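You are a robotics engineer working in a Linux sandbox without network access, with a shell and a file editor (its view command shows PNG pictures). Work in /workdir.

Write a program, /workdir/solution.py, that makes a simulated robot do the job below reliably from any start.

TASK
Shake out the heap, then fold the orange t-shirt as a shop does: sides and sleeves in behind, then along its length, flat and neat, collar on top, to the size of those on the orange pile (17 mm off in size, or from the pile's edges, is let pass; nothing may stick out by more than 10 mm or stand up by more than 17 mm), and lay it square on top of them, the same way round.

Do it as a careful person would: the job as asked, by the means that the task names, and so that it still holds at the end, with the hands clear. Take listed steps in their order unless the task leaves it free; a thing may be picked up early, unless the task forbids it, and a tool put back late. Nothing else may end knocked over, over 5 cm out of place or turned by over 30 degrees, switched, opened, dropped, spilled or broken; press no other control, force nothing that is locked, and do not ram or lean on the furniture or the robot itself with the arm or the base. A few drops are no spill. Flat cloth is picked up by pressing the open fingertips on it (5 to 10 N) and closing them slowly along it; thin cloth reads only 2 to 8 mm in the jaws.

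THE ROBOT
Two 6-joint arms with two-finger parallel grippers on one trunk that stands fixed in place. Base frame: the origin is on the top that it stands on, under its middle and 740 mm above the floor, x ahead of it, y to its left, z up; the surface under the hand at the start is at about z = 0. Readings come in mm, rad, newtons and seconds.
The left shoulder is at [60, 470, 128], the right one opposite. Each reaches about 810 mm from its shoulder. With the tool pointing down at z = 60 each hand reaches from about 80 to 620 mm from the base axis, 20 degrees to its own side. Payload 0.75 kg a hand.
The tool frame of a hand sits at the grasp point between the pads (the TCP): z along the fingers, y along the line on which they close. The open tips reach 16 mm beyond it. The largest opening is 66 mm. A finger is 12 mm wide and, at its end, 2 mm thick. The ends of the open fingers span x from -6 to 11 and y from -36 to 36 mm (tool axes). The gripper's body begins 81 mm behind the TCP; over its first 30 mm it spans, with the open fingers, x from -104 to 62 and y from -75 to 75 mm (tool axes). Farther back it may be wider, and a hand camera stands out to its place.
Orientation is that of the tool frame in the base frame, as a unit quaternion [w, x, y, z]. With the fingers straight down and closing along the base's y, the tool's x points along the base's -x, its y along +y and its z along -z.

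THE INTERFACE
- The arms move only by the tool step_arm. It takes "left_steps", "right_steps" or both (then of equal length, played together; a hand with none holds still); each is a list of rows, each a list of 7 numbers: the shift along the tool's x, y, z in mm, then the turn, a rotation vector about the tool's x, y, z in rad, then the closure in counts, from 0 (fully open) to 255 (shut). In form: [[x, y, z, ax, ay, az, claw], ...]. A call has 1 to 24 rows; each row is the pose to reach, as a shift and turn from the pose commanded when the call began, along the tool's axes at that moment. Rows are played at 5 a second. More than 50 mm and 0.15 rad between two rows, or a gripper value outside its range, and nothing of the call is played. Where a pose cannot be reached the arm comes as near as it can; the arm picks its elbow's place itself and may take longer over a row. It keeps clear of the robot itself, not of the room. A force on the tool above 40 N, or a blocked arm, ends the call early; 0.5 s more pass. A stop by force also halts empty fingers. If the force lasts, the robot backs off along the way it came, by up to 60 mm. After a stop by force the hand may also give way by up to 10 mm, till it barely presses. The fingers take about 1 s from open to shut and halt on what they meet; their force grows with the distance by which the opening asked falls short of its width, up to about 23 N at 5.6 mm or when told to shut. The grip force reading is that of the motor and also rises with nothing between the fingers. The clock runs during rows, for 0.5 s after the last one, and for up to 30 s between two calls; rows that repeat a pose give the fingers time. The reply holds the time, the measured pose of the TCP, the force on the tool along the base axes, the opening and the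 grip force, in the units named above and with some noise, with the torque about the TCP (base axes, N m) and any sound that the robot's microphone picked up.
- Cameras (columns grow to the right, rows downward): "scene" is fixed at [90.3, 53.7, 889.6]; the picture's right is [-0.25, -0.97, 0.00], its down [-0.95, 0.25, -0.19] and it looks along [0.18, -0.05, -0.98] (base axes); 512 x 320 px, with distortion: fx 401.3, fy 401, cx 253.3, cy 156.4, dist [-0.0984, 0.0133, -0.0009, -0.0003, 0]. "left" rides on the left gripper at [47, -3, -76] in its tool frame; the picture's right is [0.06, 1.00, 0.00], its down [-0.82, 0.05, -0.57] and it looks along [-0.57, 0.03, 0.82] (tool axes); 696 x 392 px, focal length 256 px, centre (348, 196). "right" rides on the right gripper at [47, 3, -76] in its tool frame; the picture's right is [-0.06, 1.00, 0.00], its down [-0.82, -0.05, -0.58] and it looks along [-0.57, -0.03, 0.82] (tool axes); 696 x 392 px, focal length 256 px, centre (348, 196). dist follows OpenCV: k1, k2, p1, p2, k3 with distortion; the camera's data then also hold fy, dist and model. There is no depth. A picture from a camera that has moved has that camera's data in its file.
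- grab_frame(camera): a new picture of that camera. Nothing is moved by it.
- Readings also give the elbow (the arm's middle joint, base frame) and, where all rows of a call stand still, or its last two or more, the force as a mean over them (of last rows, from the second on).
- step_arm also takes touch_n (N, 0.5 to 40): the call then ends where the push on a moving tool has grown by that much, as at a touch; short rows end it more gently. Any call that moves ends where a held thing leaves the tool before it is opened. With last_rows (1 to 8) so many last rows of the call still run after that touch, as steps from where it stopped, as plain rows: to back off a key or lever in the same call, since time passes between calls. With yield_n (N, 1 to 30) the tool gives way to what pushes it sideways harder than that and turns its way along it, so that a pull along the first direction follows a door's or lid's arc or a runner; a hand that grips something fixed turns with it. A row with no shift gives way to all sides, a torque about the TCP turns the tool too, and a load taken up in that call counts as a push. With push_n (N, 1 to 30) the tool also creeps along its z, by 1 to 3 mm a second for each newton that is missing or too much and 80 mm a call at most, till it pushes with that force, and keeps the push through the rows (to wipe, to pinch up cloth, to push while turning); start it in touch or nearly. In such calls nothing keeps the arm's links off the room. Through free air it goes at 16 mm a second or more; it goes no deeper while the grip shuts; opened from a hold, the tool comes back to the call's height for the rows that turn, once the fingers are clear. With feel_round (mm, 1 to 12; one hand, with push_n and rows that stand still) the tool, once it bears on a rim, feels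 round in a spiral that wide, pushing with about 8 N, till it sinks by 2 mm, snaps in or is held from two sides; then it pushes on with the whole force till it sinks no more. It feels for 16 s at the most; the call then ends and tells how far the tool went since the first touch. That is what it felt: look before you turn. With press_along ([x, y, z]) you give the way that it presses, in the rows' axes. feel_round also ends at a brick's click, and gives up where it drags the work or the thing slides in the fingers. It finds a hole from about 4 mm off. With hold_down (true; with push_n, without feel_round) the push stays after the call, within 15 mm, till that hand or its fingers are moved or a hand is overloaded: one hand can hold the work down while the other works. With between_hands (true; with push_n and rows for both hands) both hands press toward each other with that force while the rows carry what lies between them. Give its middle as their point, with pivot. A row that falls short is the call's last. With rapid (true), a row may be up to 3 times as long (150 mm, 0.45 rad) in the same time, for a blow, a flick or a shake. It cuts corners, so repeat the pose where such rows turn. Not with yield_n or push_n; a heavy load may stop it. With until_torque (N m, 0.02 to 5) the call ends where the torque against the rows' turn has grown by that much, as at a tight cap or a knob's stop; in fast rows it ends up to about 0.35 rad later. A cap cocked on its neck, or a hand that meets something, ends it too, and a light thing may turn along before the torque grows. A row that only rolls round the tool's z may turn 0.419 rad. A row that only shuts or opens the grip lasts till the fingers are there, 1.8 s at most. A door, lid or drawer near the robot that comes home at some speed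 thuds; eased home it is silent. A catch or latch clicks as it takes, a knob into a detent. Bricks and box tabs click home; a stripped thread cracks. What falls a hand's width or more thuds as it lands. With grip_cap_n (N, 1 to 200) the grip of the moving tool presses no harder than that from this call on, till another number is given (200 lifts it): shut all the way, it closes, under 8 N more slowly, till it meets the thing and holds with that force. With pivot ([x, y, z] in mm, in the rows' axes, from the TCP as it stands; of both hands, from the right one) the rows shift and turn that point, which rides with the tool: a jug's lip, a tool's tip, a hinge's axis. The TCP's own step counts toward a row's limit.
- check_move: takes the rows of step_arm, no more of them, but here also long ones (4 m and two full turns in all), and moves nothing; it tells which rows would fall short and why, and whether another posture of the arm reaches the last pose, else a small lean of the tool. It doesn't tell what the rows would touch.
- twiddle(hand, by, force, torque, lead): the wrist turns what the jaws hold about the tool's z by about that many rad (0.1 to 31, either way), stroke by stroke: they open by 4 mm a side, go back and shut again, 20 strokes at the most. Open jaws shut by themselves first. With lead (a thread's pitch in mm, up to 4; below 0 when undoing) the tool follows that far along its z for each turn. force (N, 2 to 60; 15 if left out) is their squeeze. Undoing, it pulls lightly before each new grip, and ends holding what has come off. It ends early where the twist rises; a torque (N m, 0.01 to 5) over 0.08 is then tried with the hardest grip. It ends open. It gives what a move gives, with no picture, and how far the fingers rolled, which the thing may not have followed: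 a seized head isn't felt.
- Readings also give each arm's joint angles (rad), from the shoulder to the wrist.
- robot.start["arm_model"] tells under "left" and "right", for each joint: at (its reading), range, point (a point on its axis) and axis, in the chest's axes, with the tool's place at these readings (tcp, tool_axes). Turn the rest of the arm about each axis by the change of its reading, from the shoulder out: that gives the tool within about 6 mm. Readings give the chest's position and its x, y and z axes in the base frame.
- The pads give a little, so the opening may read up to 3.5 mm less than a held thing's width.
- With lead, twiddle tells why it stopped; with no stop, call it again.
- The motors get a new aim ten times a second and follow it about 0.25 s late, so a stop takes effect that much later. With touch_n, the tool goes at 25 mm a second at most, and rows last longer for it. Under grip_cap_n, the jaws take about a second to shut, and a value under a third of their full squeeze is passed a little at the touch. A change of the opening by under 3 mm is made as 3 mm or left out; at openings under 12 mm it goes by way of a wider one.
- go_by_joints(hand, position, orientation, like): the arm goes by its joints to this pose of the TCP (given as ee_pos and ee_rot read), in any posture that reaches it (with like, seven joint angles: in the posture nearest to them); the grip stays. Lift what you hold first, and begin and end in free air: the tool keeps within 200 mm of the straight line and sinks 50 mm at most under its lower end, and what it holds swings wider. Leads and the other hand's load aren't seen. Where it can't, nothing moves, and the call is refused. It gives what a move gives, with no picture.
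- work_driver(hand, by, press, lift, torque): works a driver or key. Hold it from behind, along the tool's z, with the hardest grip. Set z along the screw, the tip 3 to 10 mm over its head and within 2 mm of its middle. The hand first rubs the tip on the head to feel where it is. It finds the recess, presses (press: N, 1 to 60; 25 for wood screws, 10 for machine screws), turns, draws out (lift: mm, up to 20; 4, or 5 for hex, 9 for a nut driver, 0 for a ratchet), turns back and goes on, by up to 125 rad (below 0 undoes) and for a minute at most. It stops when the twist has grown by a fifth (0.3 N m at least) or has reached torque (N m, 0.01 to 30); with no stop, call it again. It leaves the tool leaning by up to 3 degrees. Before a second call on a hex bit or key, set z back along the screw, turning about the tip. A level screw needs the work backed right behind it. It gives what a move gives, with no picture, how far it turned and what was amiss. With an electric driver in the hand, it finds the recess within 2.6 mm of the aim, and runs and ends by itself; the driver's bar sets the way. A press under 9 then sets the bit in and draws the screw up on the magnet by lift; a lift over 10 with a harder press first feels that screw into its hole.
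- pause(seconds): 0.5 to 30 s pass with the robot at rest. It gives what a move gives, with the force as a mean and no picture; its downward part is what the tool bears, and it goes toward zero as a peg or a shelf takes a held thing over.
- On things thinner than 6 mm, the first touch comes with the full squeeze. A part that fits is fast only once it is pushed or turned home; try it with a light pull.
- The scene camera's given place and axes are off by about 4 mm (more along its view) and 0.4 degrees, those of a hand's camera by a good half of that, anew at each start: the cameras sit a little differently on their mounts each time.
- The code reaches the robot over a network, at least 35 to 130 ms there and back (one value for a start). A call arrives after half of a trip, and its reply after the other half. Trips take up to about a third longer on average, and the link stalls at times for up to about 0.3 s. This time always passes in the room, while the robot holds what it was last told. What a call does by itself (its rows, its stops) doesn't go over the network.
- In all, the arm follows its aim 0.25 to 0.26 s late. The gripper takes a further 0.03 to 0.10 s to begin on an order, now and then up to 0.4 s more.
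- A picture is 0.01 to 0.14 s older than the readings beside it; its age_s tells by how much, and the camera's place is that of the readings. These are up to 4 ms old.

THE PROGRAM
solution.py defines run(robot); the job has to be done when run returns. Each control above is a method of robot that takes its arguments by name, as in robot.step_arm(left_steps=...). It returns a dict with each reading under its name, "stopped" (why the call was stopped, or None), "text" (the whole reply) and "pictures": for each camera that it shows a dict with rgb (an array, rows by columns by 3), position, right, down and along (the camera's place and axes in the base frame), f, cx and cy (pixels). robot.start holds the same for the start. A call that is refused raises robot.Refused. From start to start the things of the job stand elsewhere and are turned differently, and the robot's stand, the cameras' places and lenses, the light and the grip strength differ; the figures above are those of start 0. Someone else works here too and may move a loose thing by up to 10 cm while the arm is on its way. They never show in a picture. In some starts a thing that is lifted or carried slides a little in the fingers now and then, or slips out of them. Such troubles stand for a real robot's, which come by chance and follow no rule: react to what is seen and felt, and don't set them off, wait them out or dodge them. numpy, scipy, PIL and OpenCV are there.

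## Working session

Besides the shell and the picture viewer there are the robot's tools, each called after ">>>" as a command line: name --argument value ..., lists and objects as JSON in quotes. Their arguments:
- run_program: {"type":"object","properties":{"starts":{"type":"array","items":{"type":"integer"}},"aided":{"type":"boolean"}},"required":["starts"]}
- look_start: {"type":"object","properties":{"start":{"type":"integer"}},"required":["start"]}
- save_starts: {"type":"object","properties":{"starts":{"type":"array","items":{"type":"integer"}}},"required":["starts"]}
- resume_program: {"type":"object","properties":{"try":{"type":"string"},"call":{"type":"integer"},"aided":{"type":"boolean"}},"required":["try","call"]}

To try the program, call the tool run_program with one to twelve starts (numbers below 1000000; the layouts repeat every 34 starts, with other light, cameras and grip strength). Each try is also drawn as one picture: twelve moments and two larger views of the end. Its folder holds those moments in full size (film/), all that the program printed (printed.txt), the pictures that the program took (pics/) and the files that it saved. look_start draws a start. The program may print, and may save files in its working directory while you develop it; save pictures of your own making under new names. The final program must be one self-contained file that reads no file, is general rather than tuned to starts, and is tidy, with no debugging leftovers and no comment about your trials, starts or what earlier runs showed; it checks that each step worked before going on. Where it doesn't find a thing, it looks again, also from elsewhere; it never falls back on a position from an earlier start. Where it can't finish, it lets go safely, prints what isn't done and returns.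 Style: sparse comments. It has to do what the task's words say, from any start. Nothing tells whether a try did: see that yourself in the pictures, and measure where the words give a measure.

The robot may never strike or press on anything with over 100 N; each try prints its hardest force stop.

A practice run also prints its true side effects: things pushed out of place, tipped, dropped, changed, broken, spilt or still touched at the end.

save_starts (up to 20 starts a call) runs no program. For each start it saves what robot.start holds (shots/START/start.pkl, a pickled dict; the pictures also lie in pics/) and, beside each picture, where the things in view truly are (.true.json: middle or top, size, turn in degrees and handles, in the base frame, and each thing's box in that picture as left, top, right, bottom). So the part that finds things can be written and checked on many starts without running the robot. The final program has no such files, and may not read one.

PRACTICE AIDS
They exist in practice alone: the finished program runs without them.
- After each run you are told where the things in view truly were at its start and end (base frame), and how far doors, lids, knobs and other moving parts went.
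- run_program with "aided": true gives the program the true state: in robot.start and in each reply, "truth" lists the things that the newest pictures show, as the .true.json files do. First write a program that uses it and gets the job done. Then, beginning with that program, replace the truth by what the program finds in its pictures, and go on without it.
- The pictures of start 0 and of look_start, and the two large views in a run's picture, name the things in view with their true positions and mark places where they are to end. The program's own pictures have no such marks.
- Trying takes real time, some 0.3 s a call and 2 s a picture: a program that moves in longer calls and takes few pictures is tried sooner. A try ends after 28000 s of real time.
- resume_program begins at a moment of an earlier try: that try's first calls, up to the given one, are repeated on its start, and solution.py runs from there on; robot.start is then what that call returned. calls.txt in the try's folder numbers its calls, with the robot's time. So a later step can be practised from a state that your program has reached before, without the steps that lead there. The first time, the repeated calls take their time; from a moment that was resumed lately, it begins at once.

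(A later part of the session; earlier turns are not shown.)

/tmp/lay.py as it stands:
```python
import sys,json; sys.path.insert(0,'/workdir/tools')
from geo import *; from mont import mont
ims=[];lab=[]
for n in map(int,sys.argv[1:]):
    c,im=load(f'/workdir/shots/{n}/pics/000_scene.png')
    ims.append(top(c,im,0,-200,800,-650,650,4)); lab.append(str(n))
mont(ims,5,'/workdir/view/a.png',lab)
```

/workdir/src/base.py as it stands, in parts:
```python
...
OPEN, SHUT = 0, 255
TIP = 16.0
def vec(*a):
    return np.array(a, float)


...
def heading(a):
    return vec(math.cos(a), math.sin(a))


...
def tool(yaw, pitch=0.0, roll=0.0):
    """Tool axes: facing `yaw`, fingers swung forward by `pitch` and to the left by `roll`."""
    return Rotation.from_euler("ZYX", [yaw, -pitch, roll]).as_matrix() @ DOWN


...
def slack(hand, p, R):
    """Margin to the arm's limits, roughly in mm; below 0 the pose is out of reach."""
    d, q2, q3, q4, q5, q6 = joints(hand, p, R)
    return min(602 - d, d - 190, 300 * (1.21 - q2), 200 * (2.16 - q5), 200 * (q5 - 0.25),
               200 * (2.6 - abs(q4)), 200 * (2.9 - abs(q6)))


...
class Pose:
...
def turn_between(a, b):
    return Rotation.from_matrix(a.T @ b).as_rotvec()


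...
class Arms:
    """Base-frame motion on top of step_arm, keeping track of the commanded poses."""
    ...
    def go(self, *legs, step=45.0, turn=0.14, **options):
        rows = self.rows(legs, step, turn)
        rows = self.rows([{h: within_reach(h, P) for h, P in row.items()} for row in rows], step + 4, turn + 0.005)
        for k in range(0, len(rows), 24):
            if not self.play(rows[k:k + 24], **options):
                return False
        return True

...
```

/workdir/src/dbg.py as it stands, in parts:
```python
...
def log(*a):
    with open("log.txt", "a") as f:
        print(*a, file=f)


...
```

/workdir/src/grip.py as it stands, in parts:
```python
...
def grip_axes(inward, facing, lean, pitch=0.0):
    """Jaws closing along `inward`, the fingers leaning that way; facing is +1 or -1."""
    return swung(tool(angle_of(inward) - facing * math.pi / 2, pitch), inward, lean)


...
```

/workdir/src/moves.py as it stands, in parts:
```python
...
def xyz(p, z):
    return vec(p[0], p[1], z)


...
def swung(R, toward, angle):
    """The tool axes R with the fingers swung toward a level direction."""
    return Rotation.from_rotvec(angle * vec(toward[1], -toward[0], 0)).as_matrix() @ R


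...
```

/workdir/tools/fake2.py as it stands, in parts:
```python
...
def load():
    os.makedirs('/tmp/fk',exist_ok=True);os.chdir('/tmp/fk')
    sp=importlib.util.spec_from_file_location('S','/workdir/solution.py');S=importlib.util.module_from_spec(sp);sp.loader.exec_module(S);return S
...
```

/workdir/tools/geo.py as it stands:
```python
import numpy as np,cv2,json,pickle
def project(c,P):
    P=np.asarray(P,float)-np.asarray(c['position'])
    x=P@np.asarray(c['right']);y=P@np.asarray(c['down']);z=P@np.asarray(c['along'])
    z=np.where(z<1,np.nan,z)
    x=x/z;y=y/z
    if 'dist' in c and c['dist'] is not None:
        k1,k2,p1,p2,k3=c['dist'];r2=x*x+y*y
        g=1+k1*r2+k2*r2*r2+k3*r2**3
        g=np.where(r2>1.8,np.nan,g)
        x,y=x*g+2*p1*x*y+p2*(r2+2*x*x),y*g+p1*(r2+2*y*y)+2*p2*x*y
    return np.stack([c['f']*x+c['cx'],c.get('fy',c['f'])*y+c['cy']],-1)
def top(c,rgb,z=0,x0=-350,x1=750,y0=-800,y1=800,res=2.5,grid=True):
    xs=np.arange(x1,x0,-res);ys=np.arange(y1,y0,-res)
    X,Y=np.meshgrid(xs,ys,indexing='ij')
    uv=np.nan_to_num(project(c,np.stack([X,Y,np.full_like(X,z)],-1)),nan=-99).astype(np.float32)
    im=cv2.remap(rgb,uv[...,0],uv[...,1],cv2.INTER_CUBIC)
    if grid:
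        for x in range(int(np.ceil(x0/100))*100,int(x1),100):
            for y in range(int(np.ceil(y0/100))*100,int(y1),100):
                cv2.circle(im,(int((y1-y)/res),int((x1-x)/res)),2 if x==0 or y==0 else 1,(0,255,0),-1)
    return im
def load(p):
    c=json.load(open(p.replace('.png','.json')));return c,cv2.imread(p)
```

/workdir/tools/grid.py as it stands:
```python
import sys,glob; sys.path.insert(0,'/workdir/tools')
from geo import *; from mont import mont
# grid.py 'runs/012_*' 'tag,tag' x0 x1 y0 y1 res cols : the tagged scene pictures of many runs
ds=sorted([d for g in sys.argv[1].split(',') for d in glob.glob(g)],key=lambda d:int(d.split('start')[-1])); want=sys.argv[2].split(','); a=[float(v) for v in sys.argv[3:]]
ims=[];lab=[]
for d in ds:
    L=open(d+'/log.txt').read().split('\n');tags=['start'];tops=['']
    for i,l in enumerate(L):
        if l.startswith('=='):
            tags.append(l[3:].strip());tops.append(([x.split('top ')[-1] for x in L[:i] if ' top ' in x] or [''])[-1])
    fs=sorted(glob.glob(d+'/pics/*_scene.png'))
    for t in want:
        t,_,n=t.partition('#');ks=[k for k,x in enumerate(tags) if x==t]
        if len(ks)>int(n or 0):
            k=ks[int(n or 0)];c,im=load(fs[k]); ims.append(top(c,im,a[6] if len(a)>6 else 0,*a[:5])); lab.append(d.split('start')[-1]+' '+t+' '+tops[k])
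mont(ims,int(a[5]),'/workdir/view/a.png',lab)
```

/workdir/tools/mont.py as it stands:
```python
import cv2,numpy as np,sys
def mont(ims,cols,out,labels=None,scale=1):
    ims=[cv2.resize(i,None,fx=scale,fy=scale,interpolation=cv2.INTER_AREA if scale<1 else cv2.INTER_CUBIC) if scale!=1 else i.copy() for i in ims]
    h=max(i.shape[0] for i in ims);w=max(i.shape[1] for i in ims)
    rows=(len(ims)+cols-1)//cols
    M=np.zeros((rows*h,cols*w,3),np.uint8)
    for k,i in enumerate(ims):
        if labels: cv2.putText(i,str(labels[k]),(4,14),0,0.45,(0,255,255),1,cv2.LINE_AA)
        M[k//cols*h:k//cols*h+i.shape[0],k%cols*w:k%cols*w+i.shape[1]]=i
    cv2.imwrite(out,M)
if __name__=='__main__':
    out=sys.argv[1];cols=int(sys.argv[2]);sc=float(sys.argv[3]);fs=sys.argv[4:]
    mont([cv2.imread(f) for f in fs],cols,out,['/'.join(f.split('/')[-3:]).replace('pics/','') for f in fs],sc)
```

View /workdir/view/a.png

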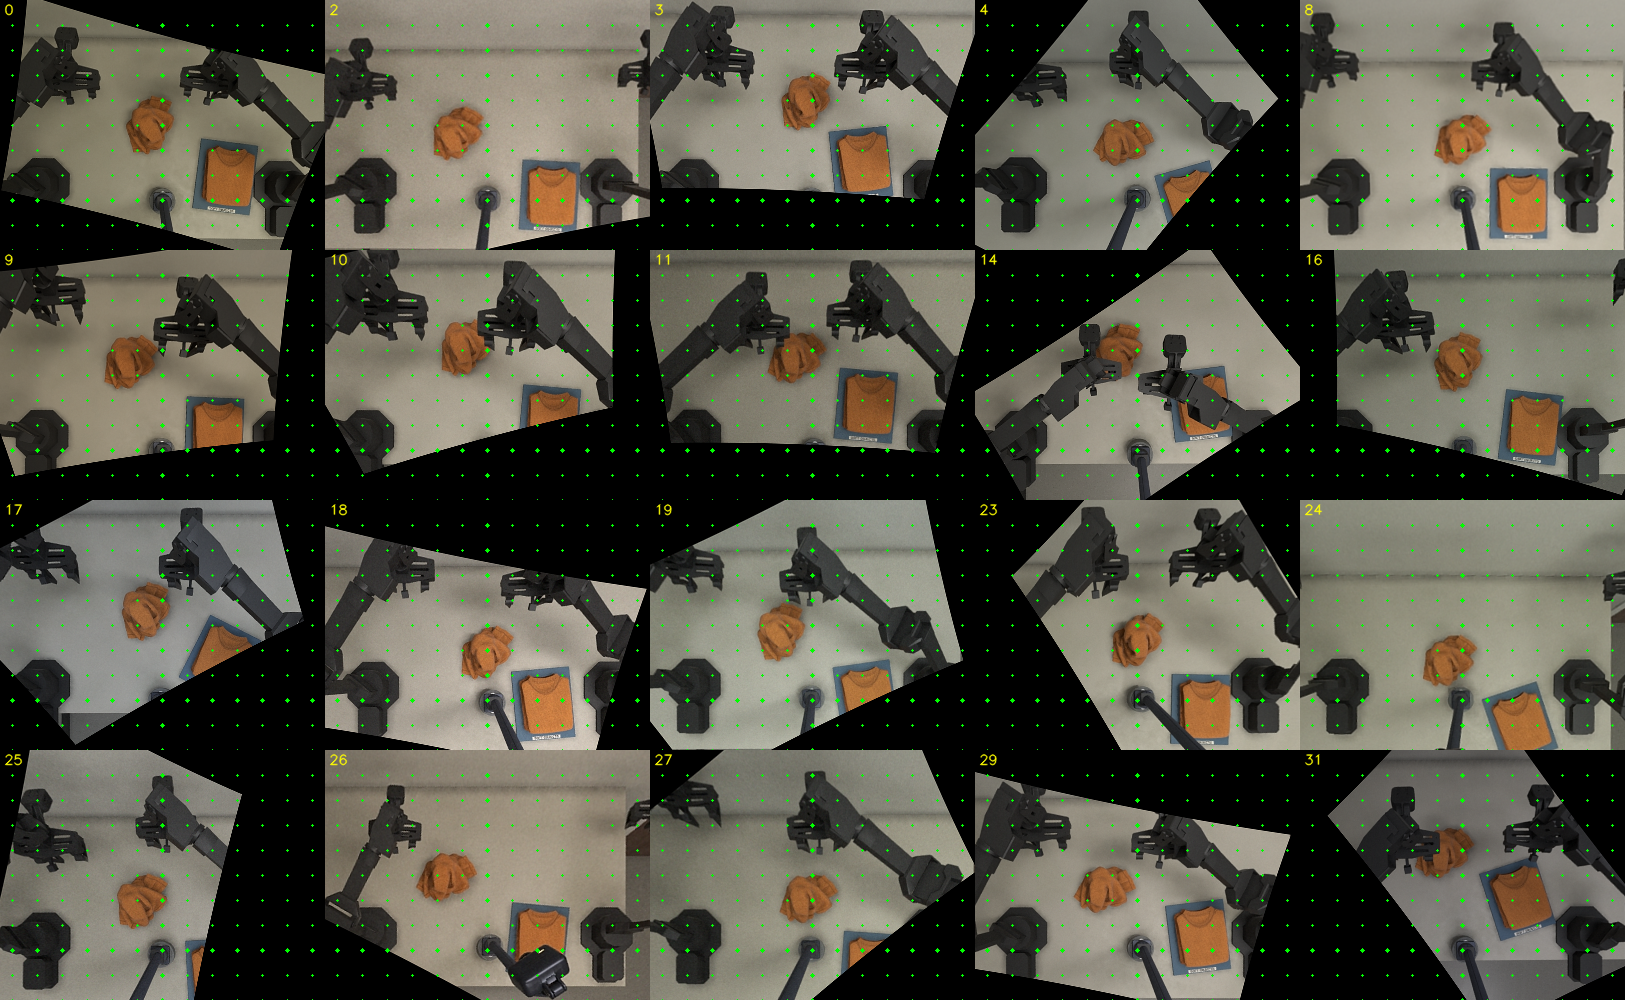

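```bash
cd /workdir; python /tmp/lay.py 1 5 6 7 12 13 15 20 21 22 28 30 32 33; python - <<'E'
import json
T=json.load(open('/workdir/shots/0/pics/000_scene.true.json'))
print(json.dumps(T)[:1500])
E
```

```text
{"time_s": 0.0, "things": [{"name": "orange t-shirt", "centre": [296.0, 54.0, 32.0], "corners": [[183.0, 58.0, 4.0], [388.0, -34.0, 9.0], [405.0, 55.0, 2.0], [190.0, 115.0, 3.0]], "top_z": 111.0, "own_corners": [[225.0, 17.0, 1.0], [288.0, 54.0, 1.0], [382.0, -17.0, 1.0], [214.0, 101.0, 1.0]], "lies_open": 0.21, "neck": [382.0, 68.0, 5.0], "box": [190, 93, 270, 196]}, {"name": "folded orange t-shirt", "centre": [99.0, -257.0, 39.0], "size": [189.0, 229.0, 21.0], "yaw": -95.0, "tilt": 0, "foot_top_z": [29.0, 50.0], "box": [343, 141, 438, 248]}, {"name": "folded orange t-shirt", "centre": [109.0, -259.0, 18.0], "size": [189.0, 229.0, 21.0], "yaw": -98.0, "tilt": 0, "foot_top_z": [6.0, 30.0], "box": [338, 141, 398, 245]}, {"name": "shirt board", "centre": [96.0, -252.0, 4.0], "size": [230.0, 280.0, 8.0], "yaw": -97.0, "tilt": 0, "foot_top_z": [0.0, 8.0], "box": [323, 129, 446, 266]}]}
```

View /workdir/view/a.png

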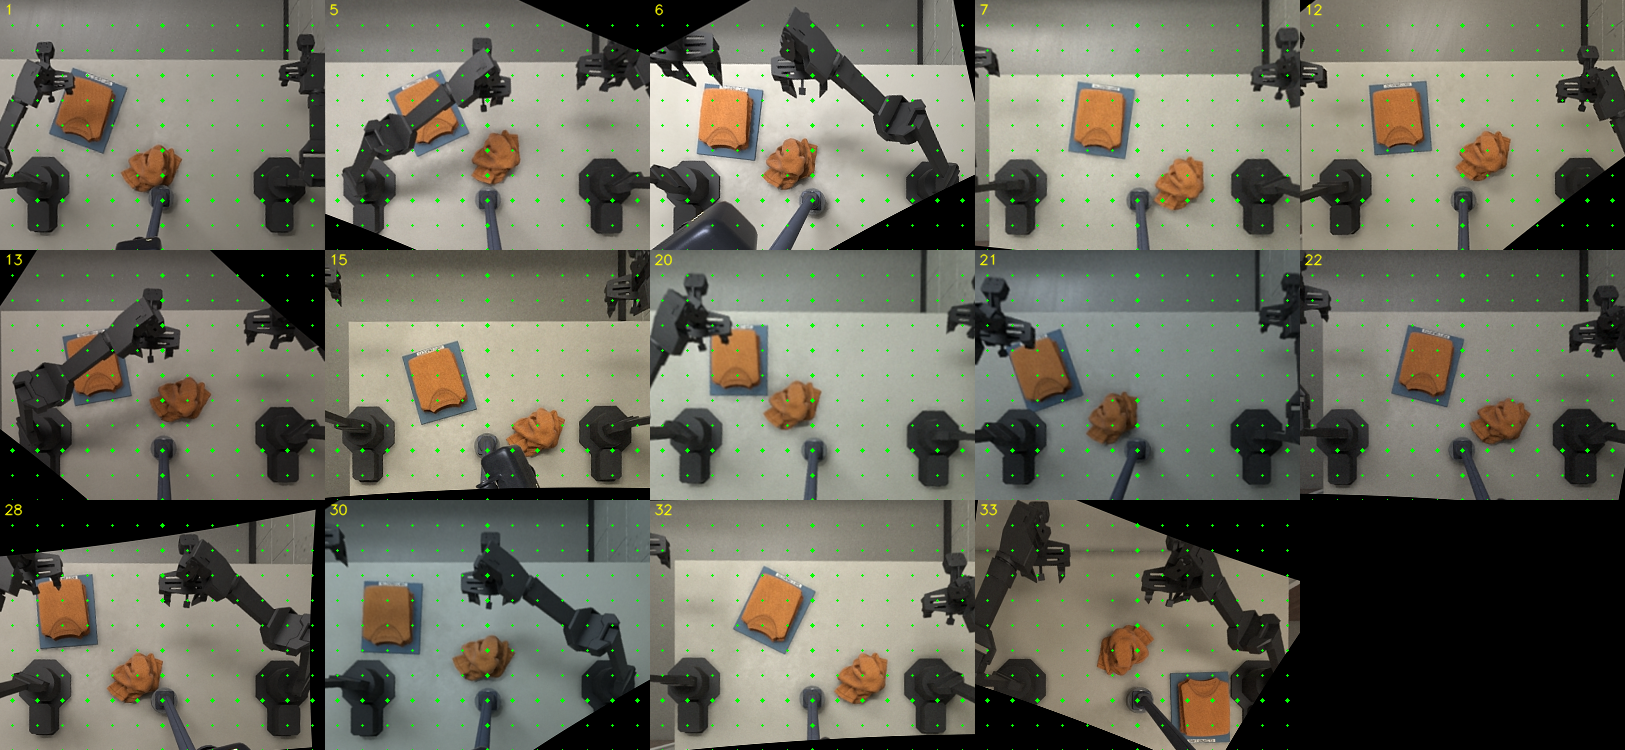

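```bash
cd /workdir; ls runs/013_start196/pics | tail -22 | tr '\n' ' '; python - <<'E'
import sys,glob,cv2
sys.path.insert(0,'/workdir/tools')
from mont import mont
ims=[];lab=[]
for s in (60,94,196,230,264,332):
    d=f'runs/013_start{s}'
    f=sorted(glob.glob(d+'/pics/*_left.png'))[-1]
    ims.append(cv2.imread(f));lab.append(f'{s} '+f[-12:])
mont(ims,3,'view/a.png',lab,0.7)
E
python tools/grid.py 'runs/013_*' 'stack' 190 470 -100 240 1.2 6 15; cp view/a.png view/b.png
python - <<'E'
import sys,glob,cv2
sys.path.insert(0,'/workdir/tools')
from mont import mont
from geo import *
ims=[];lab=[]
for s in (60,94,128,162,196,230,264,298,332,366,400,434):
    d=f'/workdir/runs/013_start{s}'
    fs=sorted(glob.glob(d+'/pics/*_scene.png'))
    c,im=load(fs[-3]); 
    p=project(c,[330,110,200]); x,y=int(p[0]),int(p[1]); im=cv2.copyMakeBorder(im,80,80,80,80,0)[y+80-60:y+80+60,x+80-60:x+80+60]
    ims.append(im);lab.append(s)
mont(ims,6,'/workdir/view/a.png',lab,2.2)
E
```

```text
098_right.json 098_right.png 101_right.json 101_right.png 103_right.json 103_right.png 107_right.json 107_right.png 109_scene.json 109_scene.png 111_left.json 111_left.png 114_scene.json 114_scene.png 115_right.json 115_right.png 118_right.json 118_right.png 120_right.json 120_right.png 123_scene.json 123_scene.png 
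```

View /workdir/view/a.png

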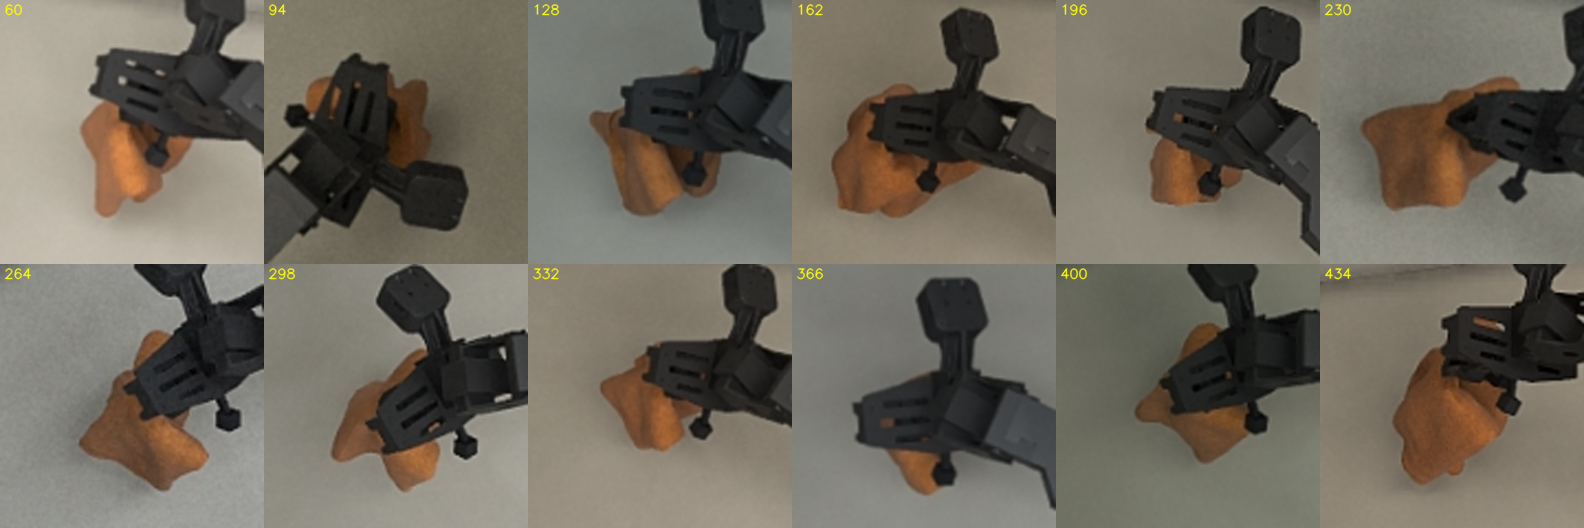

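View /workdir/view/b.png

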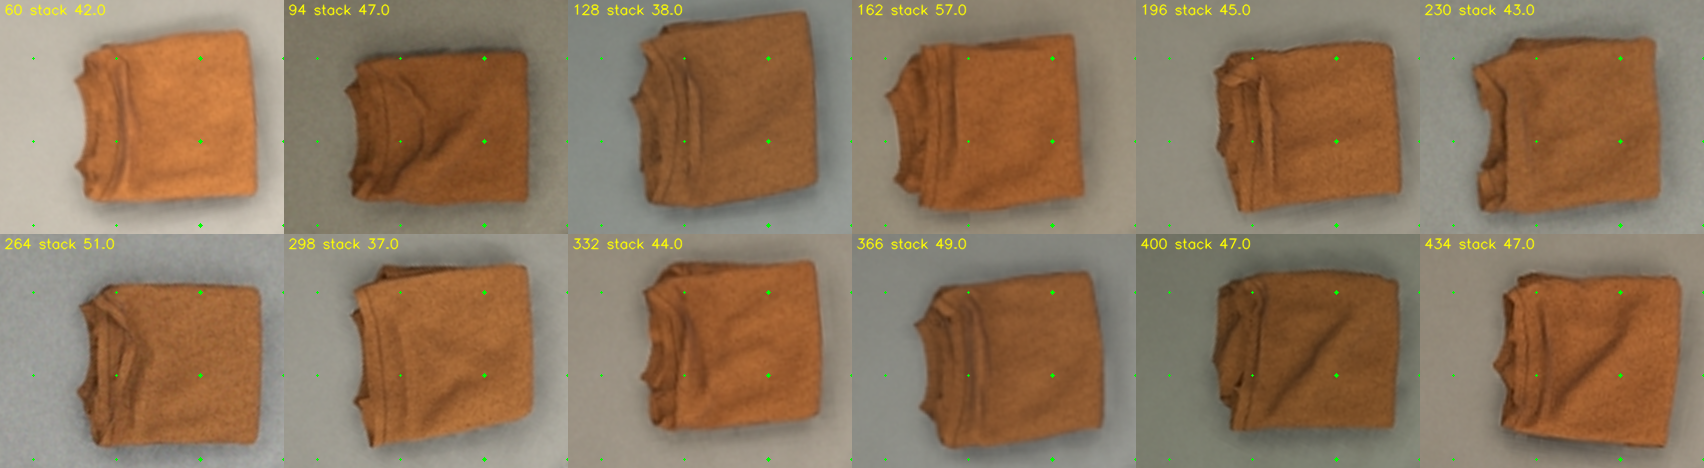

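```bash
cd /workdir; cat > src/probe1.py <<'E'


def ask(A, h, poses):
    c = A.cmd[h]
    rows = [[*map(float, c.R.T @ (P.p - c.p)), *map(float, turn_between(c.R, P.R)), int(P.grip)] for P in poses]
    try:
        return A.robot.check_move(**{h + "_steps": rows})["text"]
    except A.robot.Refused as e:
        return "REFUSED " + str(e)


def run(robot):
    A = Arms(robot)
    A.go({"left": Pose((300, 200, 250), tool(-0.5), SHUT), "right": Pose((330, -560, 260), tool(0.3), OPEN)})
    for z in (62, 200):
        for y in (-110, -160):
            for facing in (1, -1):
                for lean, pitch, skew in ((0, 0.5, 0), (0.4, 0.5, 0), (-0.4, 0.5, 0), (-0.8, 0.5, 0), (0, 0.9, 0), (0, 0.9, -0.4), (-0.4, 0.9, -0.4)):
                    R = grip_axes(heading(skew), facing, lean, pitch * facing)
                    xs = np.arange(200, -40, -10)
                    poses = [Pose(vec(x, y, z) - TIP * R[:, 2], R, SHUT) for x in xs]
                    log("MAST", z, y, facing, lean, pitch, skew, "slack", round(slack("left", poses[0].p, R)), round(slack("left", poses[12].p, R)), "|", ask(A, "left", poses).replace("\n", " ")[:420])
    for z in (5, 60, 300):
        for az in (-1.2, -0.6, 0):
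            for yaw in (0, -1.57):
                for lean in (0, -0.4, 0.4):
                    R = swung(tool(yaw), heading(az), lean)
                    rs = np.arange(330, 90, -10)
                    poses = [Pose(xyz(vec(60, 470) + r * heading(az), z) - TIP * R[:, 2], R, SHUT) for r in rs]
                    log("BASE", z, az, yaw, lean, "|", ask(A, "left", poses).replace("\n", " ")[:300])
E
cat src/base.py src/dbg.py src/moves.py src/vision.py src/grip.py src/probe1.py > solution.py
```

```text
(no output)
```

>>> run_program --starts '[26]'

```text
start 26: the program ran to its end; ended at 11 s after 111 calls; force stops 0; side effects: none; picture: runs/014_start26/film.png
truly, at the start (base frame, mm): orange t-shirt middle [283.0, 175.0, 32.0], its own corners (two of the hem, then the upper outer ends) [[205.0, 194.0, 1.0], [277.0, 180.0, 1.0], [301.0, 65.0, 1.0], [252.0, 265.0, 1.0]], the middle of its top edge [356.0, 129.0, 5.0], 21% lying open
truly, at the end (base frame, mm): orange t-shirt middle [283.0, 175.0, 32.0], its own corners (two of the hem, then the upper outer ends) [[205.0, 194.0, 1.0], [277.0, 180.0, 1.0], [301.0, 65.0, 1.0], [252.0, 265.0, 1.0]], the middle of its top edge [356.0, 129.0, 5.0], 21% lying open
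```

```bash
cd /workdir; grep -m3 MAST runs/014_start26/log.txt; grep -m2 BASE runs/014_start26/log.txt
```

```text
MAST 62 -110 1 0 0.5 0 slack 90 89 | left hand would fall short: row 20, 21, 22, 23, 24 (row 20: the arm would meet the robot's body; short by 10.0 mm and 0.0 rad; no clear posture reaches the last pose from here; it does with the tool turned by [0.0, -0.454, 0.262] rad about the base axes)
MAST 62 -110 1 0.4 0.5 0 slack 79 102 | left hand would fall short: row 14, 15, 16, 17, 18, 19, 20, 21, 22, 23, 24 (row 14: the arm would meet the robot's body; short by 8.0 mm and 0.0 rad; no clear posture reaches the last pose from here; it does with the tool turned by [0.14, -0.157, 0.157] rad about the base axes)
MAST 62 -110 1 -0.4 0.5 0 slack 69 104 | left hand would fall short: row 22, 23, 24 (row 22: the arm would meet the robot's body; short by 5.0 mm and 0.0 rad; no clear posture reaches the last pose from here; it does with the tool turned by [0.14, 0.157, -0.157] rad about the base axes)
BASE 5 -1.2 0 0 | left hand would fall short: row 21, 22, 23, 24 (row 21: the arm would meet the robot's body; short by 7.0 mm and 0.0 rad; no clear posture reaches the last pose from here)
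BASE 5 -1.2 0 -0.4 | left hand would fall short: row 24 (row 24: the arm would meet the robot's body; short by 6.0 mm and 0.0 rad; no clear posture reaches the last pose from here; it does with the tool turned by [0.367, 0.349, 0.087] rad about the base axes)
```

```bash
cd /workdir; python - <<'E'
import re
for l in open('runs/014_start26/log.txt'):
    if l.startswith('MAST'):
        a,b=l.split('|');m=re.search(r'\(row (\d+): ([^;]*)',b)
        print(a[5:],'xmin',200-10*(int(m[1])-2) if m else 'all', m and m[2][-22:])
o=[]
for l in open('runs/014_start26/log.txt'):
    if l.startswith('BASE'):
        a,b=l.split('|');m=re.search(r'\(row (\d+): ([^;]*)',b)
        o.append(f"{a[5:].strip()}:{330-10*(int(m[1])-2) if m else 'all'}{'' if not m or 'body' in m[2] else '*'}")
for k in range(0,len(o),6):print(' | '.join(o[k:k+6]))
E
```

```text
62 -110 1 0 0.5 0 slack 90 89  xmin 20  meet the robot's body
62 -110 1 0.4 0.5 0 slack 79 102  xmin 80  meet the robot's body
62 -110 1 -0.4 0.5 0 slack 69 104  xmin 0  meet the robot's body
62 -110 1 -0.8 0.5 0 slack 47 96  xmin -10  meet the robot's body
62 -110 1 0 0.9 0 slack 4 -42  xmin 80  meet the robot's body
62 -110 1 0 0.9 -0.4 slack 92 46  xmin 50  meet the robot's body
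62 -110 1 -0.4 0.9 -0.4 slack 87 113  xmin 20  meet the robot's body
62 -110 -1 0 0.5 0 slack 30 -36  xmin 80 (1 is at the shoulder)
62 -110 -1 0.4 0.5 0 slack -36 26  xmin 210 (1 is at the shoulder)
62 -110 -1 -0.4 0.5 0 slack 69 41  xmin -10  meet the robot's body
62 -110 -1 -0.8 0.5 0 slack 47 79  xmin all None
62 -110 -1 0 0.9 0 slack 4 -42  xmin 90  meet the robot's body
62 -110 -1 0 0.9 -0.4 slack 92 46  xmin 50  meet the robot's body
62 -110 -1 -0.4 0.9 -0.4 slack 87 113  xmin 20  meet the robot's body
62 -160 1 0 0.5 0 slack 43 61  xmin 10  meet the robot's body
62 -160 1 0.4 0.5 0 slack 60 62  xmin 90  meet the robot's body
62 -160 1 -0.4 0.5 0 slack 24 56  xmin all None
62 -160 1 -0.8 0.5 0 slack 4 49  xmin all None
62 -160 1 0 0.9 0 slack 9 -26  xmin 20  meet the robot's body
62 -160 1 0 0.9 -0.4 slack 81 51  xmin all None
62 -160 1 -0.4 0.9 -0.4 slack 43 86  xmin all None
62 -160 -1 0 0.5 0 slack 17 -38  xmin 80 (1 is at the shoulder)
62 -160 -1 0.4 0.5 0 slack -46 3  xmin 210 (1 is at the shoulder)
62 -160 -1 -0.4 0.5 0 slack 24 17  xmin 10  meet the robot's body
62 -160 -1 -0.8 0.5 0 slack 4 46  xmin -10  meet the robot's body
62 -160 -1 0 0.9 0 slack 9 -26  xmin 60 (1 is at the shoulder)
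62 -160 -1 0 0.9 -0.4 slack 81 51  xmin -10  meet the robot's body
62 -160 -1 -0.4 0.9 -0.4 slack 43 86  xmin -10  meet the robot's body
200 -110 1 0 0.5 0 slack 41 58  xmin -20  meet the robot's body
200 -110 1 0.4 0.5 0 slack 61 63  xmin 30  meet the robot's body
200 -110 1 -0.4 0.5 0 slack 24 57  xmin all None
200 -110 1 -0.8 0.5 0 slack 15 61  xmin all None
200 -110 1 0 0.9 0 slack 58 34  xmin 40  meet the robot's body
200 -110 1 0 0.9 -0.4 slack 87 89  xmin 10  meet the robot's body
200 -110 1 -0.4 0.9 -0.4 slack 54 98  xmin all None
200 -110 -1 0 0.5 0 slack 13 -39  xmin 90 (1 is at the shoulder)
200 -110 -1 0.4 0.5 0 slack -19 -25  xmin 160 (1 is at the shoulder)
200 -110 -1 -0.4 0.5 0 slack 19 -10  xmin 20 (1 is at the shoulder)
200 -110 -1 -0.8 0.5 0 slack 7 11  xmin all None
200 -110 -1 0 0.9 0 slack 58 -25  xmin 70 (1 is at the shoulder)
200 -110 -1 0 0.9 -0.4 slack 87 89  xmin 10  meet the robot's body
200 -110 -1 -0.4 0.9 -0.4 slack 54 98  xmin all None
200 -160 1 0 0.5 0 slack -2 14  xmin all None
200 -160 1 0.4 0.5 0 slack 17 18  xmin 50  meet the robot's body
200 -160 1 -0.4 0.5 0 slack -17 13  xmin 210 (1 is at the shoulder)
200 -160 1 -0.8 0.5 0 slack -26 16  xmin 210 the arm is stretched
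200 -160 1 0 0.9 0 slack 71 50  xmin -20  meet the robot's body
200 -160 1 0 0.9 -0.4 slack 45 78  xmin all None
200 -160 1 -0.4 0.9 -0.4 slack 13 54  xmin all None
200 -160 -1 0 0.5 0 slack -2 -41  xmin 90 (1 is at the shoulder)
200 -160 -1 0.4 0.5 0 slack -10 -42  xmin 130 (1 is at the shoulder)
200 -160 -1 -0.4 0.5 0 slack -17 -31  xmin 210 the arm is stretched
200 -160 -1 -0.8 0.5 0 slack -26 -22  xmin 210 (1 is at the shoulder)
200 -160 -1 0 0.9 0 slack 58 -31  xmin 70 (1 is at the shoulder)
200 -160 -1 0 0.9 -0.4 slack 45 78  xmin all None
200 -160 -1 -0.4 0.9 -0.4 slack 13 54  xmin all None
5 -1.2 0 0:140 | 5 -1.2 0 -0.4:110 | 5 -1.2 0 0.4:220 | 5 -1.2 -1.57 0:140 | 5 -1.2 -1.57 -0.4:110 | 5 -1.2 -1.57 0.4:200
5 -0.6 0 0:150 | 5 -0.6 0 -0.4:130 | 5 -0.6 0 0.4:200 | 5 -0.6 -1.57 0:150 | 5 -0.6 -1.57 -0.4:130 | 5 -0.6 -1.57 0.4:220
5 0 0 0:140 | 5 0 0 -0.4:110 | 5 0 0 0.4:200 | 5 0 -1.57 0:140 | 5 0 -1.57 -0.4:110 | 5 0 -1.57 0.4:220
60 -1.2 0 0:120 | 60 -1.2 0 -0.4:110 | 60 -1.2 0 0.4:160 | 60 -1.2 -1.57 0:120 | 60 -1.2 -1.57 -0.4:120 | 60 -1.2 -1.57 0.4:130
60 -0.6 0 0:130 | 60 -0.6 0 -0.4:130 | 60 -0.6 0 0.4:150 | 60 -0.6 -1.57 0:130 | 60 -0.6 -1.57 -0.4:120 | 60 -0.6 -1.57 0.4:150
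60 0 0 0:120 | 60 0 0 -0.4:120 | 60 0 0 0.4:140 | 60 0 -1.57 0:120 | 60 0 -1.57 -0.4:110 | 60 0 -1.57 0.4:160
300 -1.2 0 0:all | 300 -1.2 0 -0.4:340* | 300 -1.2 0 0.4:all | 300 -1.2 -1.57 0:all | 300 -1.2 -1.57 -0.4:340* | 300 -1.2 -1.57 0.4:all
300 -0.6 0 0:all | 300 -0.6 0 -0.4:340* | 300 -0.6 0 0.4:all | 300 -0.6 -1.57 0:all | 300 -0.6 -1.57 -0.4:340* | 300 -0.6 -1.57 0.4:all
300 0 0 0:all | 300 0 0 -0.4:340* | 300 0 0 0.4:all | 300 0 -1.57 0:all | 300 0 -1.57 -0.4:340* | 300 0 -1.57 0.4:all
```

```bash
cd /workdir; python - <<'E'
import pickle,numpy as np
s=pickle.load(open('shots/0/start.pkl','rb'))
m=s['arm_model']['left']
print(m.keys() if isinstance(m,dict) else type(m))
for j in m['joints']: print(j)
E
python tools/grid.py 'runs/013_*' 'flat,fold 1' 60 600 -110 430 2.7 8 4
```

```text
dict_keys(['at', 'range', 'point', 'axis', 'slides', 'tcp', 'tool_axes'])Traceback (most recent call last):
  File "<stdin>", line 5, in <module>
KeyError: 'joints'
```

View /workdir/view/a.png

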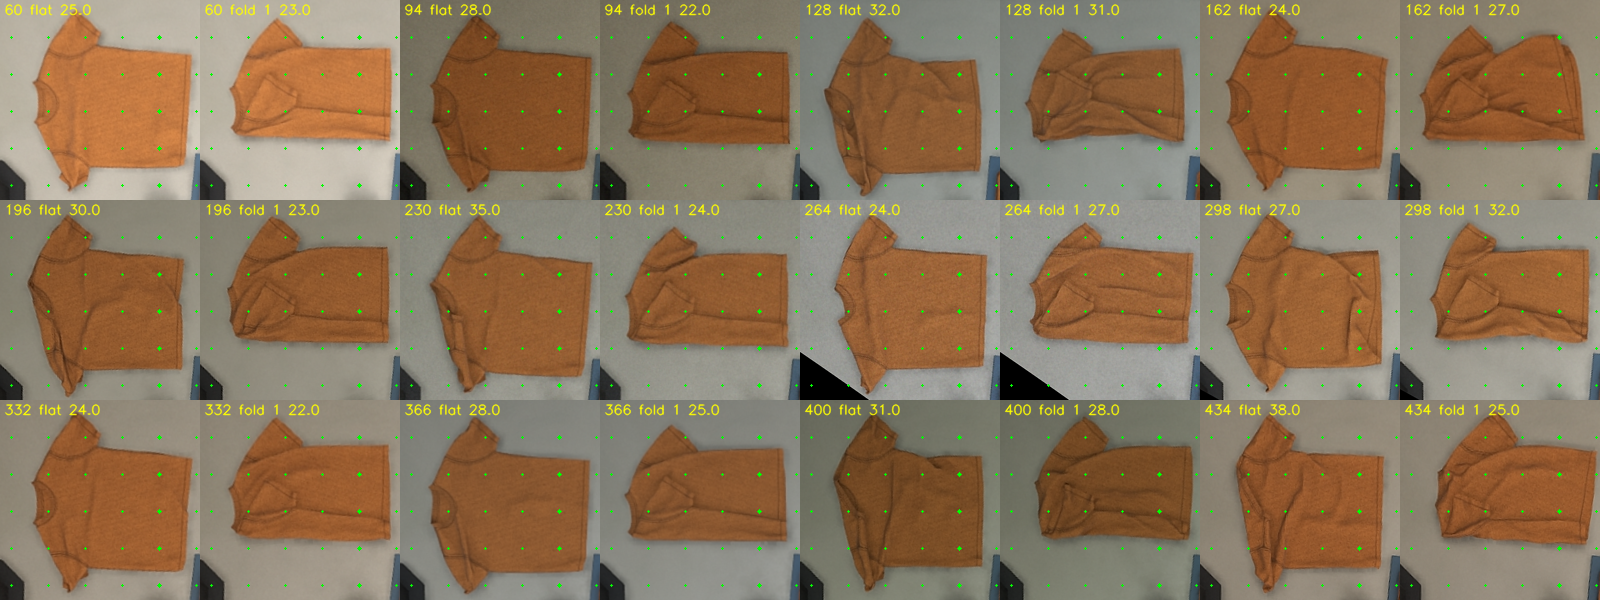

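```bash
cd /workdir; python - <<'E'
import pickle,numpy as np
s=pickle.load(open('shots/0/start.pkl','rb'))
m=s['arm_model']['left']
print(np.round(m['range'],2).tolist())
E
python tools/grid.py 'runs/013_*' 'flat,fold 1' 220 440 240 400 1.15 12 4; cp view/a.png view/b.png; python - <<'E'
import cv2
a=cv2.imread('/workdir/view/b.png')
import numpy as np
g=a[...,2].astype(np.float32)
r=g/(cv2.GaussianBlur(g,(0,0),10)+1)
b=np.clip((r-0.75)*640,0,255).astype(np.uint8)
cv2.imwrite('/workdir/view/a.png',np.vstack([a,cv2.cvtColor(b,cv2.COLOR_GRAY2BGR)]))
E
```

```text
[[-3.05, 3.05], [-1.82, 1.22], [0.0, 0.0], [0.03, 3.11], [-3.05, 3.05], [-1.83, 2.2], [-3.05, 3.05]]
```

View /workdir/view/a.png

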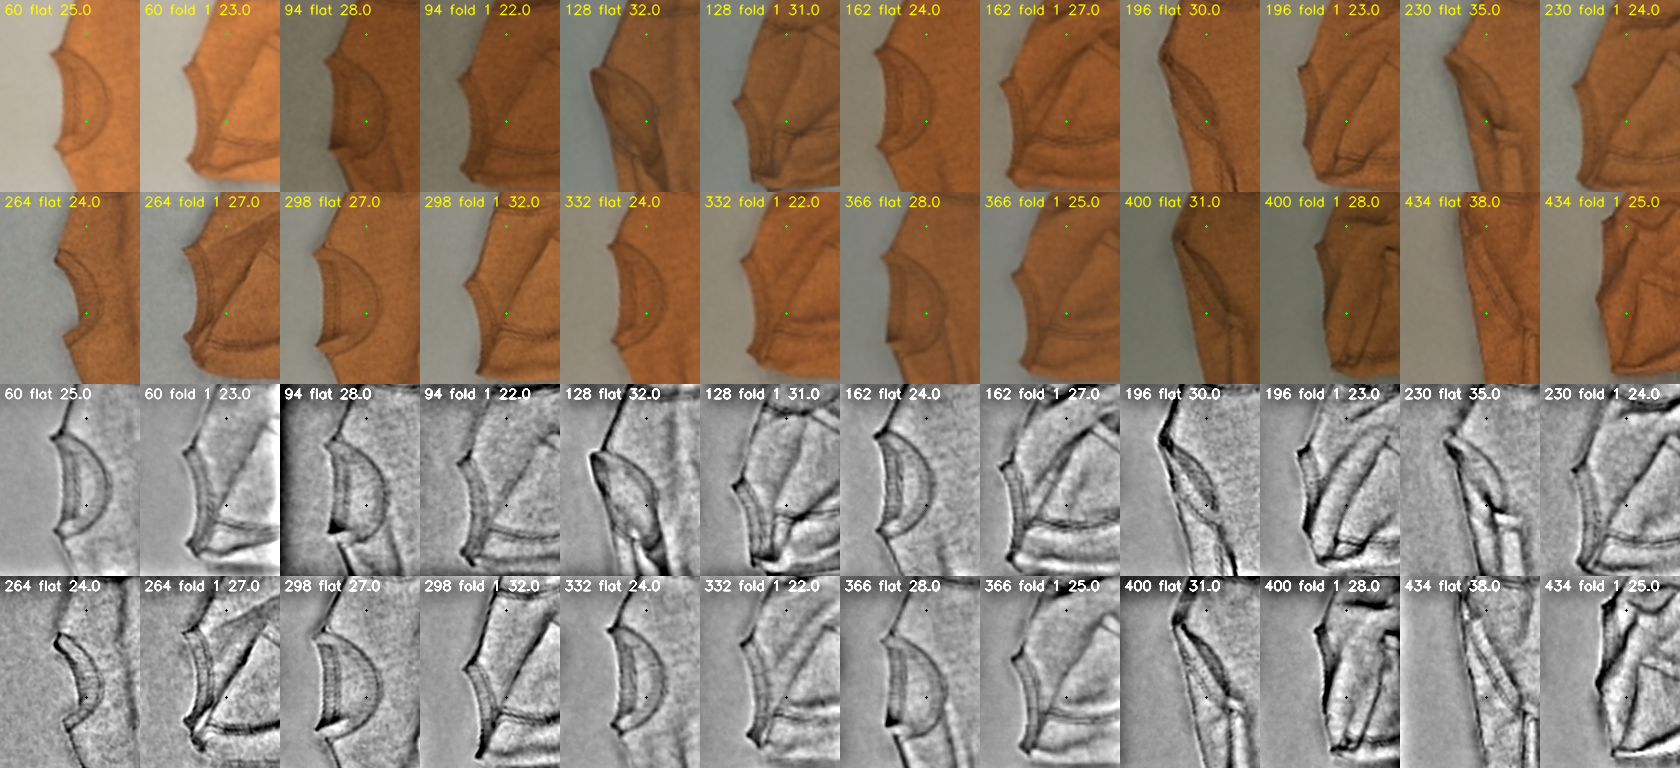

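```bash
cd /workdir; grep -v truth runs/013_start60/log.txt | cut -c1-190 | sed -n '1,200p' | grep -v '^    ! ' | awk '/== flat/,/== stack$/' | head -75; for s in 60 94 128 162 196 230 264 298 332 366 400 434; do echo $s $(grep -o 'short [0-9]*' runs/013_start$s/log.txt|head -1) $(grep -o ' S [0-9]* H [0-9]*' runs/013_start$s/log.txt) $(grep 'strip width' runs/013_start$s/log.txt | awk '{print $4}') $(grep 'strip length' runs/013_start$s/log.txt) $(grep 'collar moved' runs/013_start$s/log.txt) $(grep '^stack ' runs/013_start$s/log.txt) $(grep -o 'from side [0-9]*' runs/013_start$s/log.txt); done
```

```text
== flat
N [379. 338.] from side 110 n [ 0.03 -1.  ] a [390. -83.]
[t=51.4 r=1066] 12r  | l [414,307,40] e[2,0,11] op 43.8 F[2,0,3] | r [393,-73,40] e[5,-3,7] op 44.4 F[1,1,2]
    resync right 4
    resync left 8
    align right [-2. -6.] rim 0.3
    align left [-2.  0.] rim -3.9
[t=55.9 r=1165] 17r {'push_n': 5} | l [409,312,29] e[3,-3,-10] op 5.8 F[0,1,9] | r [385,-73,29] e[4,1,-14] op 5.8 F[-3,-2,7]
[t=57.4 r=1202] 2r  | l [410,310,56] e[-4,1,-10] op 3.5 F[-1,0,-6] | r [385,-70,56] e[-1,-5,-19] op 5.2 F[1,1,-5]
PINCH right 45 op 5.2
PINCH left 45 op 3.5
    stretch 385 378 0.8
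[t=58.2 r=1224] 1r  | l [410,315,56] e[-3,-2,-8] op 3.5 F[5,-2,-3] | r [384,-75,56] e[0,-3,-15] op 5.2 F[7,8,0]
    stretch 389 388 5.2
[t=60.4 r=1280] 8r  | l [398,299,415] e[-3,1,2] op 3.5 F[-8,2,-9] | r [396,-104,412] e[1,4,-7] op 4.9 F[-3,-2,-4]
[t=62.0 r=1325] 5r {'rapid': True} | l [398,299,415] e[-4,2,-1] op 3.5 F[-8,1,-10] | r [396,-104,412] e[-3,0,3] op 3.2 F[-7,-6,-9]
[t=66.3 r=1445] 18r  | l [250,320,41] e[3,0,6] op 3.2 F[1,1,4] | r [246,-75,39] e[8,-4,5] op 3.2 F[1,1,3]
[t=67.3 r=1471] 2r  | l [231,320,18] e[4,0,6] op 3.5 F[2,1,7] | r [223,-71,17] e[8,-3,6] op 3.2 F[0,1,4]
== laid over
[t=69.4 r=1517] 7r  | l [234,370,119] e[-3,0,-4] op 34.2 F[0,-2,-5] | r [229,-121,120] e[0,-4,-12] op 34.2 F[0,0,-5]
[t=72.2 r=1523] 11r  | l [330,640,260] e[-2,-2,-3] op 66.1 F[-5,-4,-6] | r [330,-440,260] e[-3,0,2] op 65.8 F[-4,0,-4]
== fold 1
fold edge (array([229.125, 120.   ]), array([-0.99972545,  0.02343107]), np.float64(0.5)) S 316 H 246
[t=75.6 r=1531] 14r  | l [534,220,43] e[2,1,8] op 43.8 F[3,-1,3] | r [459,-74,43] e[4,-4,6] op 44.4 F[1,0,4]
    resync right 3
    resync left 5
    align right [-4. -6.] rim 0.2
    align left [-4.  4.] rim -1.5
[t=80.0 r=1628] 17r {'push_n': 5} | l [533,222,29] e[0,0,-10] op 4.6 F[-6,3,6] | r [456,-71,29] e[2,1,-14] op 2.9 F[-3,-3,6]
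[t=81.3 r=1664] 1r  | l [530,223,41] e[0,1,-5] op 2.3 F[-8,4,-4] | r [452,-67,41] e[1,-7,-12] op 2.9 F[-3,-3,-3]
SCOOP right (0.15, 44, 10, 0) op 2.9 in 11 side -3
SCOOP left (0.15, 44, 10, 0) op 2.3 in 12 side 2
[t=84.2 r=1761] 10r  | l [290,230,58] e[4,3,2] op 2.3 F[3,-4,0] | r [352,-66,46] e[3,-8,-10] op 2.6 F[4,7,-2]
[t=85.1 r=1789] 2r  | l [283,227,34] e[5,2,10] op 2.3 F[0,0,4] | r [348,-58,36] e[2,-10,1] op 2.6 F[-3,-5,0]
== flap over
[t=87.5 r=1845] 7r  | l [240,228,137] e[1,5,-3] op 32.2 F[0,0,-4] | r [305,-57,139] e[4,-5,-13] op 32.5 F[0,-1,-5]
[t=90.3 r=1850] 11r  | l [330,640,260] e[1,1,2] op 66.1 F[-5,-3,-5] | r [330,-440,260] e[1,-1,4] op 65.8 F[-4,0,-4]
== fold 2
strip width -150 177
strip width 0 184
strip width 150 176
strip length 430
[t=95.2 r=1861] 21r  | l [202,-25,205] e[0,2,3] op 66.1 F[-1,13,-5] | r [429,-151,205] e[2,-6,4] op 65.8 F[-11,-7,-5]
[t=97.0 r=1866] 6r  | l [239,-68,42] e[0,1,8] op 47.8 F[1,-4,3] | r [386,-80,42] e[5,-6,9] op 47.3 F[1,1,2]
    resync left 5
    resync right 6
    align left [-8. 10.] rim -1.5
    align right [-2. -6.] rim 1.5
[t=101.3 r=1986] 17r {'push_n': 5} | l [230,-66,28] e[8,1,-7] op 6.7 F[-1,4,7] | r [388,-75,28] e[-1,-2,-13] op 8.4 F[-3,-3,8]
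[t=102.6 r=2025] 1r  | l [235,-64,45] e[0,6,-13] op 4.9 F[0,5,-3] | r [381,-72,45] e[1,-8,-20] op 7.0 F[0,-1,-3]
SCOOP left (0.1, 48, 9, 0) op 4.9 in 14 side -3
SCOOP right (0.1, 48, 9, 0) op 7.0 in 17 side 1
[t=104.6 r=2099] 7r  | l [229,-166,162] e[2,6,-1] op 4.6 F[-1,15,-4] | r [387,-190,165] e[2,-1,-10] op 6.7 F[7,6,1]
== dragged
collar moved -187 29
[t=107.8 r=2214] 12r  | l [239,102,77] e[-1,0,-2] op 4.3 F[4,-7,-1] | r [387,76,79] e[2,-7,-3] op 6.7 F[-8,-12,-2]
[t=108.7 r=2251] 2r  | l [241,105,48] e[-1,1,8] op 4.3 F[-1,2,2] | r [386,87,49] e[2,-7,-2] op 6.7 F[-6,-10,1]
== hem over
[t=110.9 r=2322] 7r  | l [242,143,150] e[-3,3,-7] op 33.6 F[1,-1,-5] | r [384,130,147] e[4,-4,-31] op 33.9 F[8,14,1]
[t=116.3 r=2334] 24r  | l [323,622,259] e[-4,0,1] op 66.1 F[-5,-3,-5] | r [335,-419,259] e[5,-1,-2] op 65.8 F[6,2,2]
[t=117.0 r=2337] 1r  | l [330,640,260] e[-4,0,1] op 66.1 F[-4,-4,-6] | r [330,-440,260] e[7,-2,-2] op 65.8 F[7,1,3]
== stack
60 short 18 S 316 H 246 177 184 176 strip length 430 collar moved -187 29 stack 194 216 from side 110
94 short 30 S 322 H 249 180 179 166 strip length 432 collar moved -182 29 stack 179 215 from side 112
128 short 42 S 285 H 232 191 192 195 strip length 427 collar moved -190 29 stack 217 215 from side 80
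162 short 18 S 309 H 246 183 189 176 strip length 427 collar moved -171 27 stack 197 224 from side 135
196 short 30 S 335 H 258 175 175 167 strip length 427 collar moved -197 26 stack 186 217 from side 98
230 short 42 S 312 H 247 178 185 183 strip length 435 collar moved -185 26 stack 200 220 from side 110
264 short 18 S 315 H 246 179 183 175 strip length 429 collar moved -194 29 stack 191 218 from side 113
298 short 30 S 307 H 241 188 175 177 strip length 429 collar moved -187 27 stack 199 216 from side 88
332 short 42 S 323 H 260 174 180 174 strip length 433 collar moved -192 25 stack 194 212 from side 113
366 short 18 S 307 H 250 177 183 172 strip length 428 collar moved -190 29 stack 194 221 from side 99
400 short 30 S 317 H 248 184 171 170 strip length 419 collar moved -179 29 stack 187 219 from side 59
434 short 42 S 340 H 251 184 194 184 strip length 423 collar moved -179 29 stack 198 217 from side 36
```

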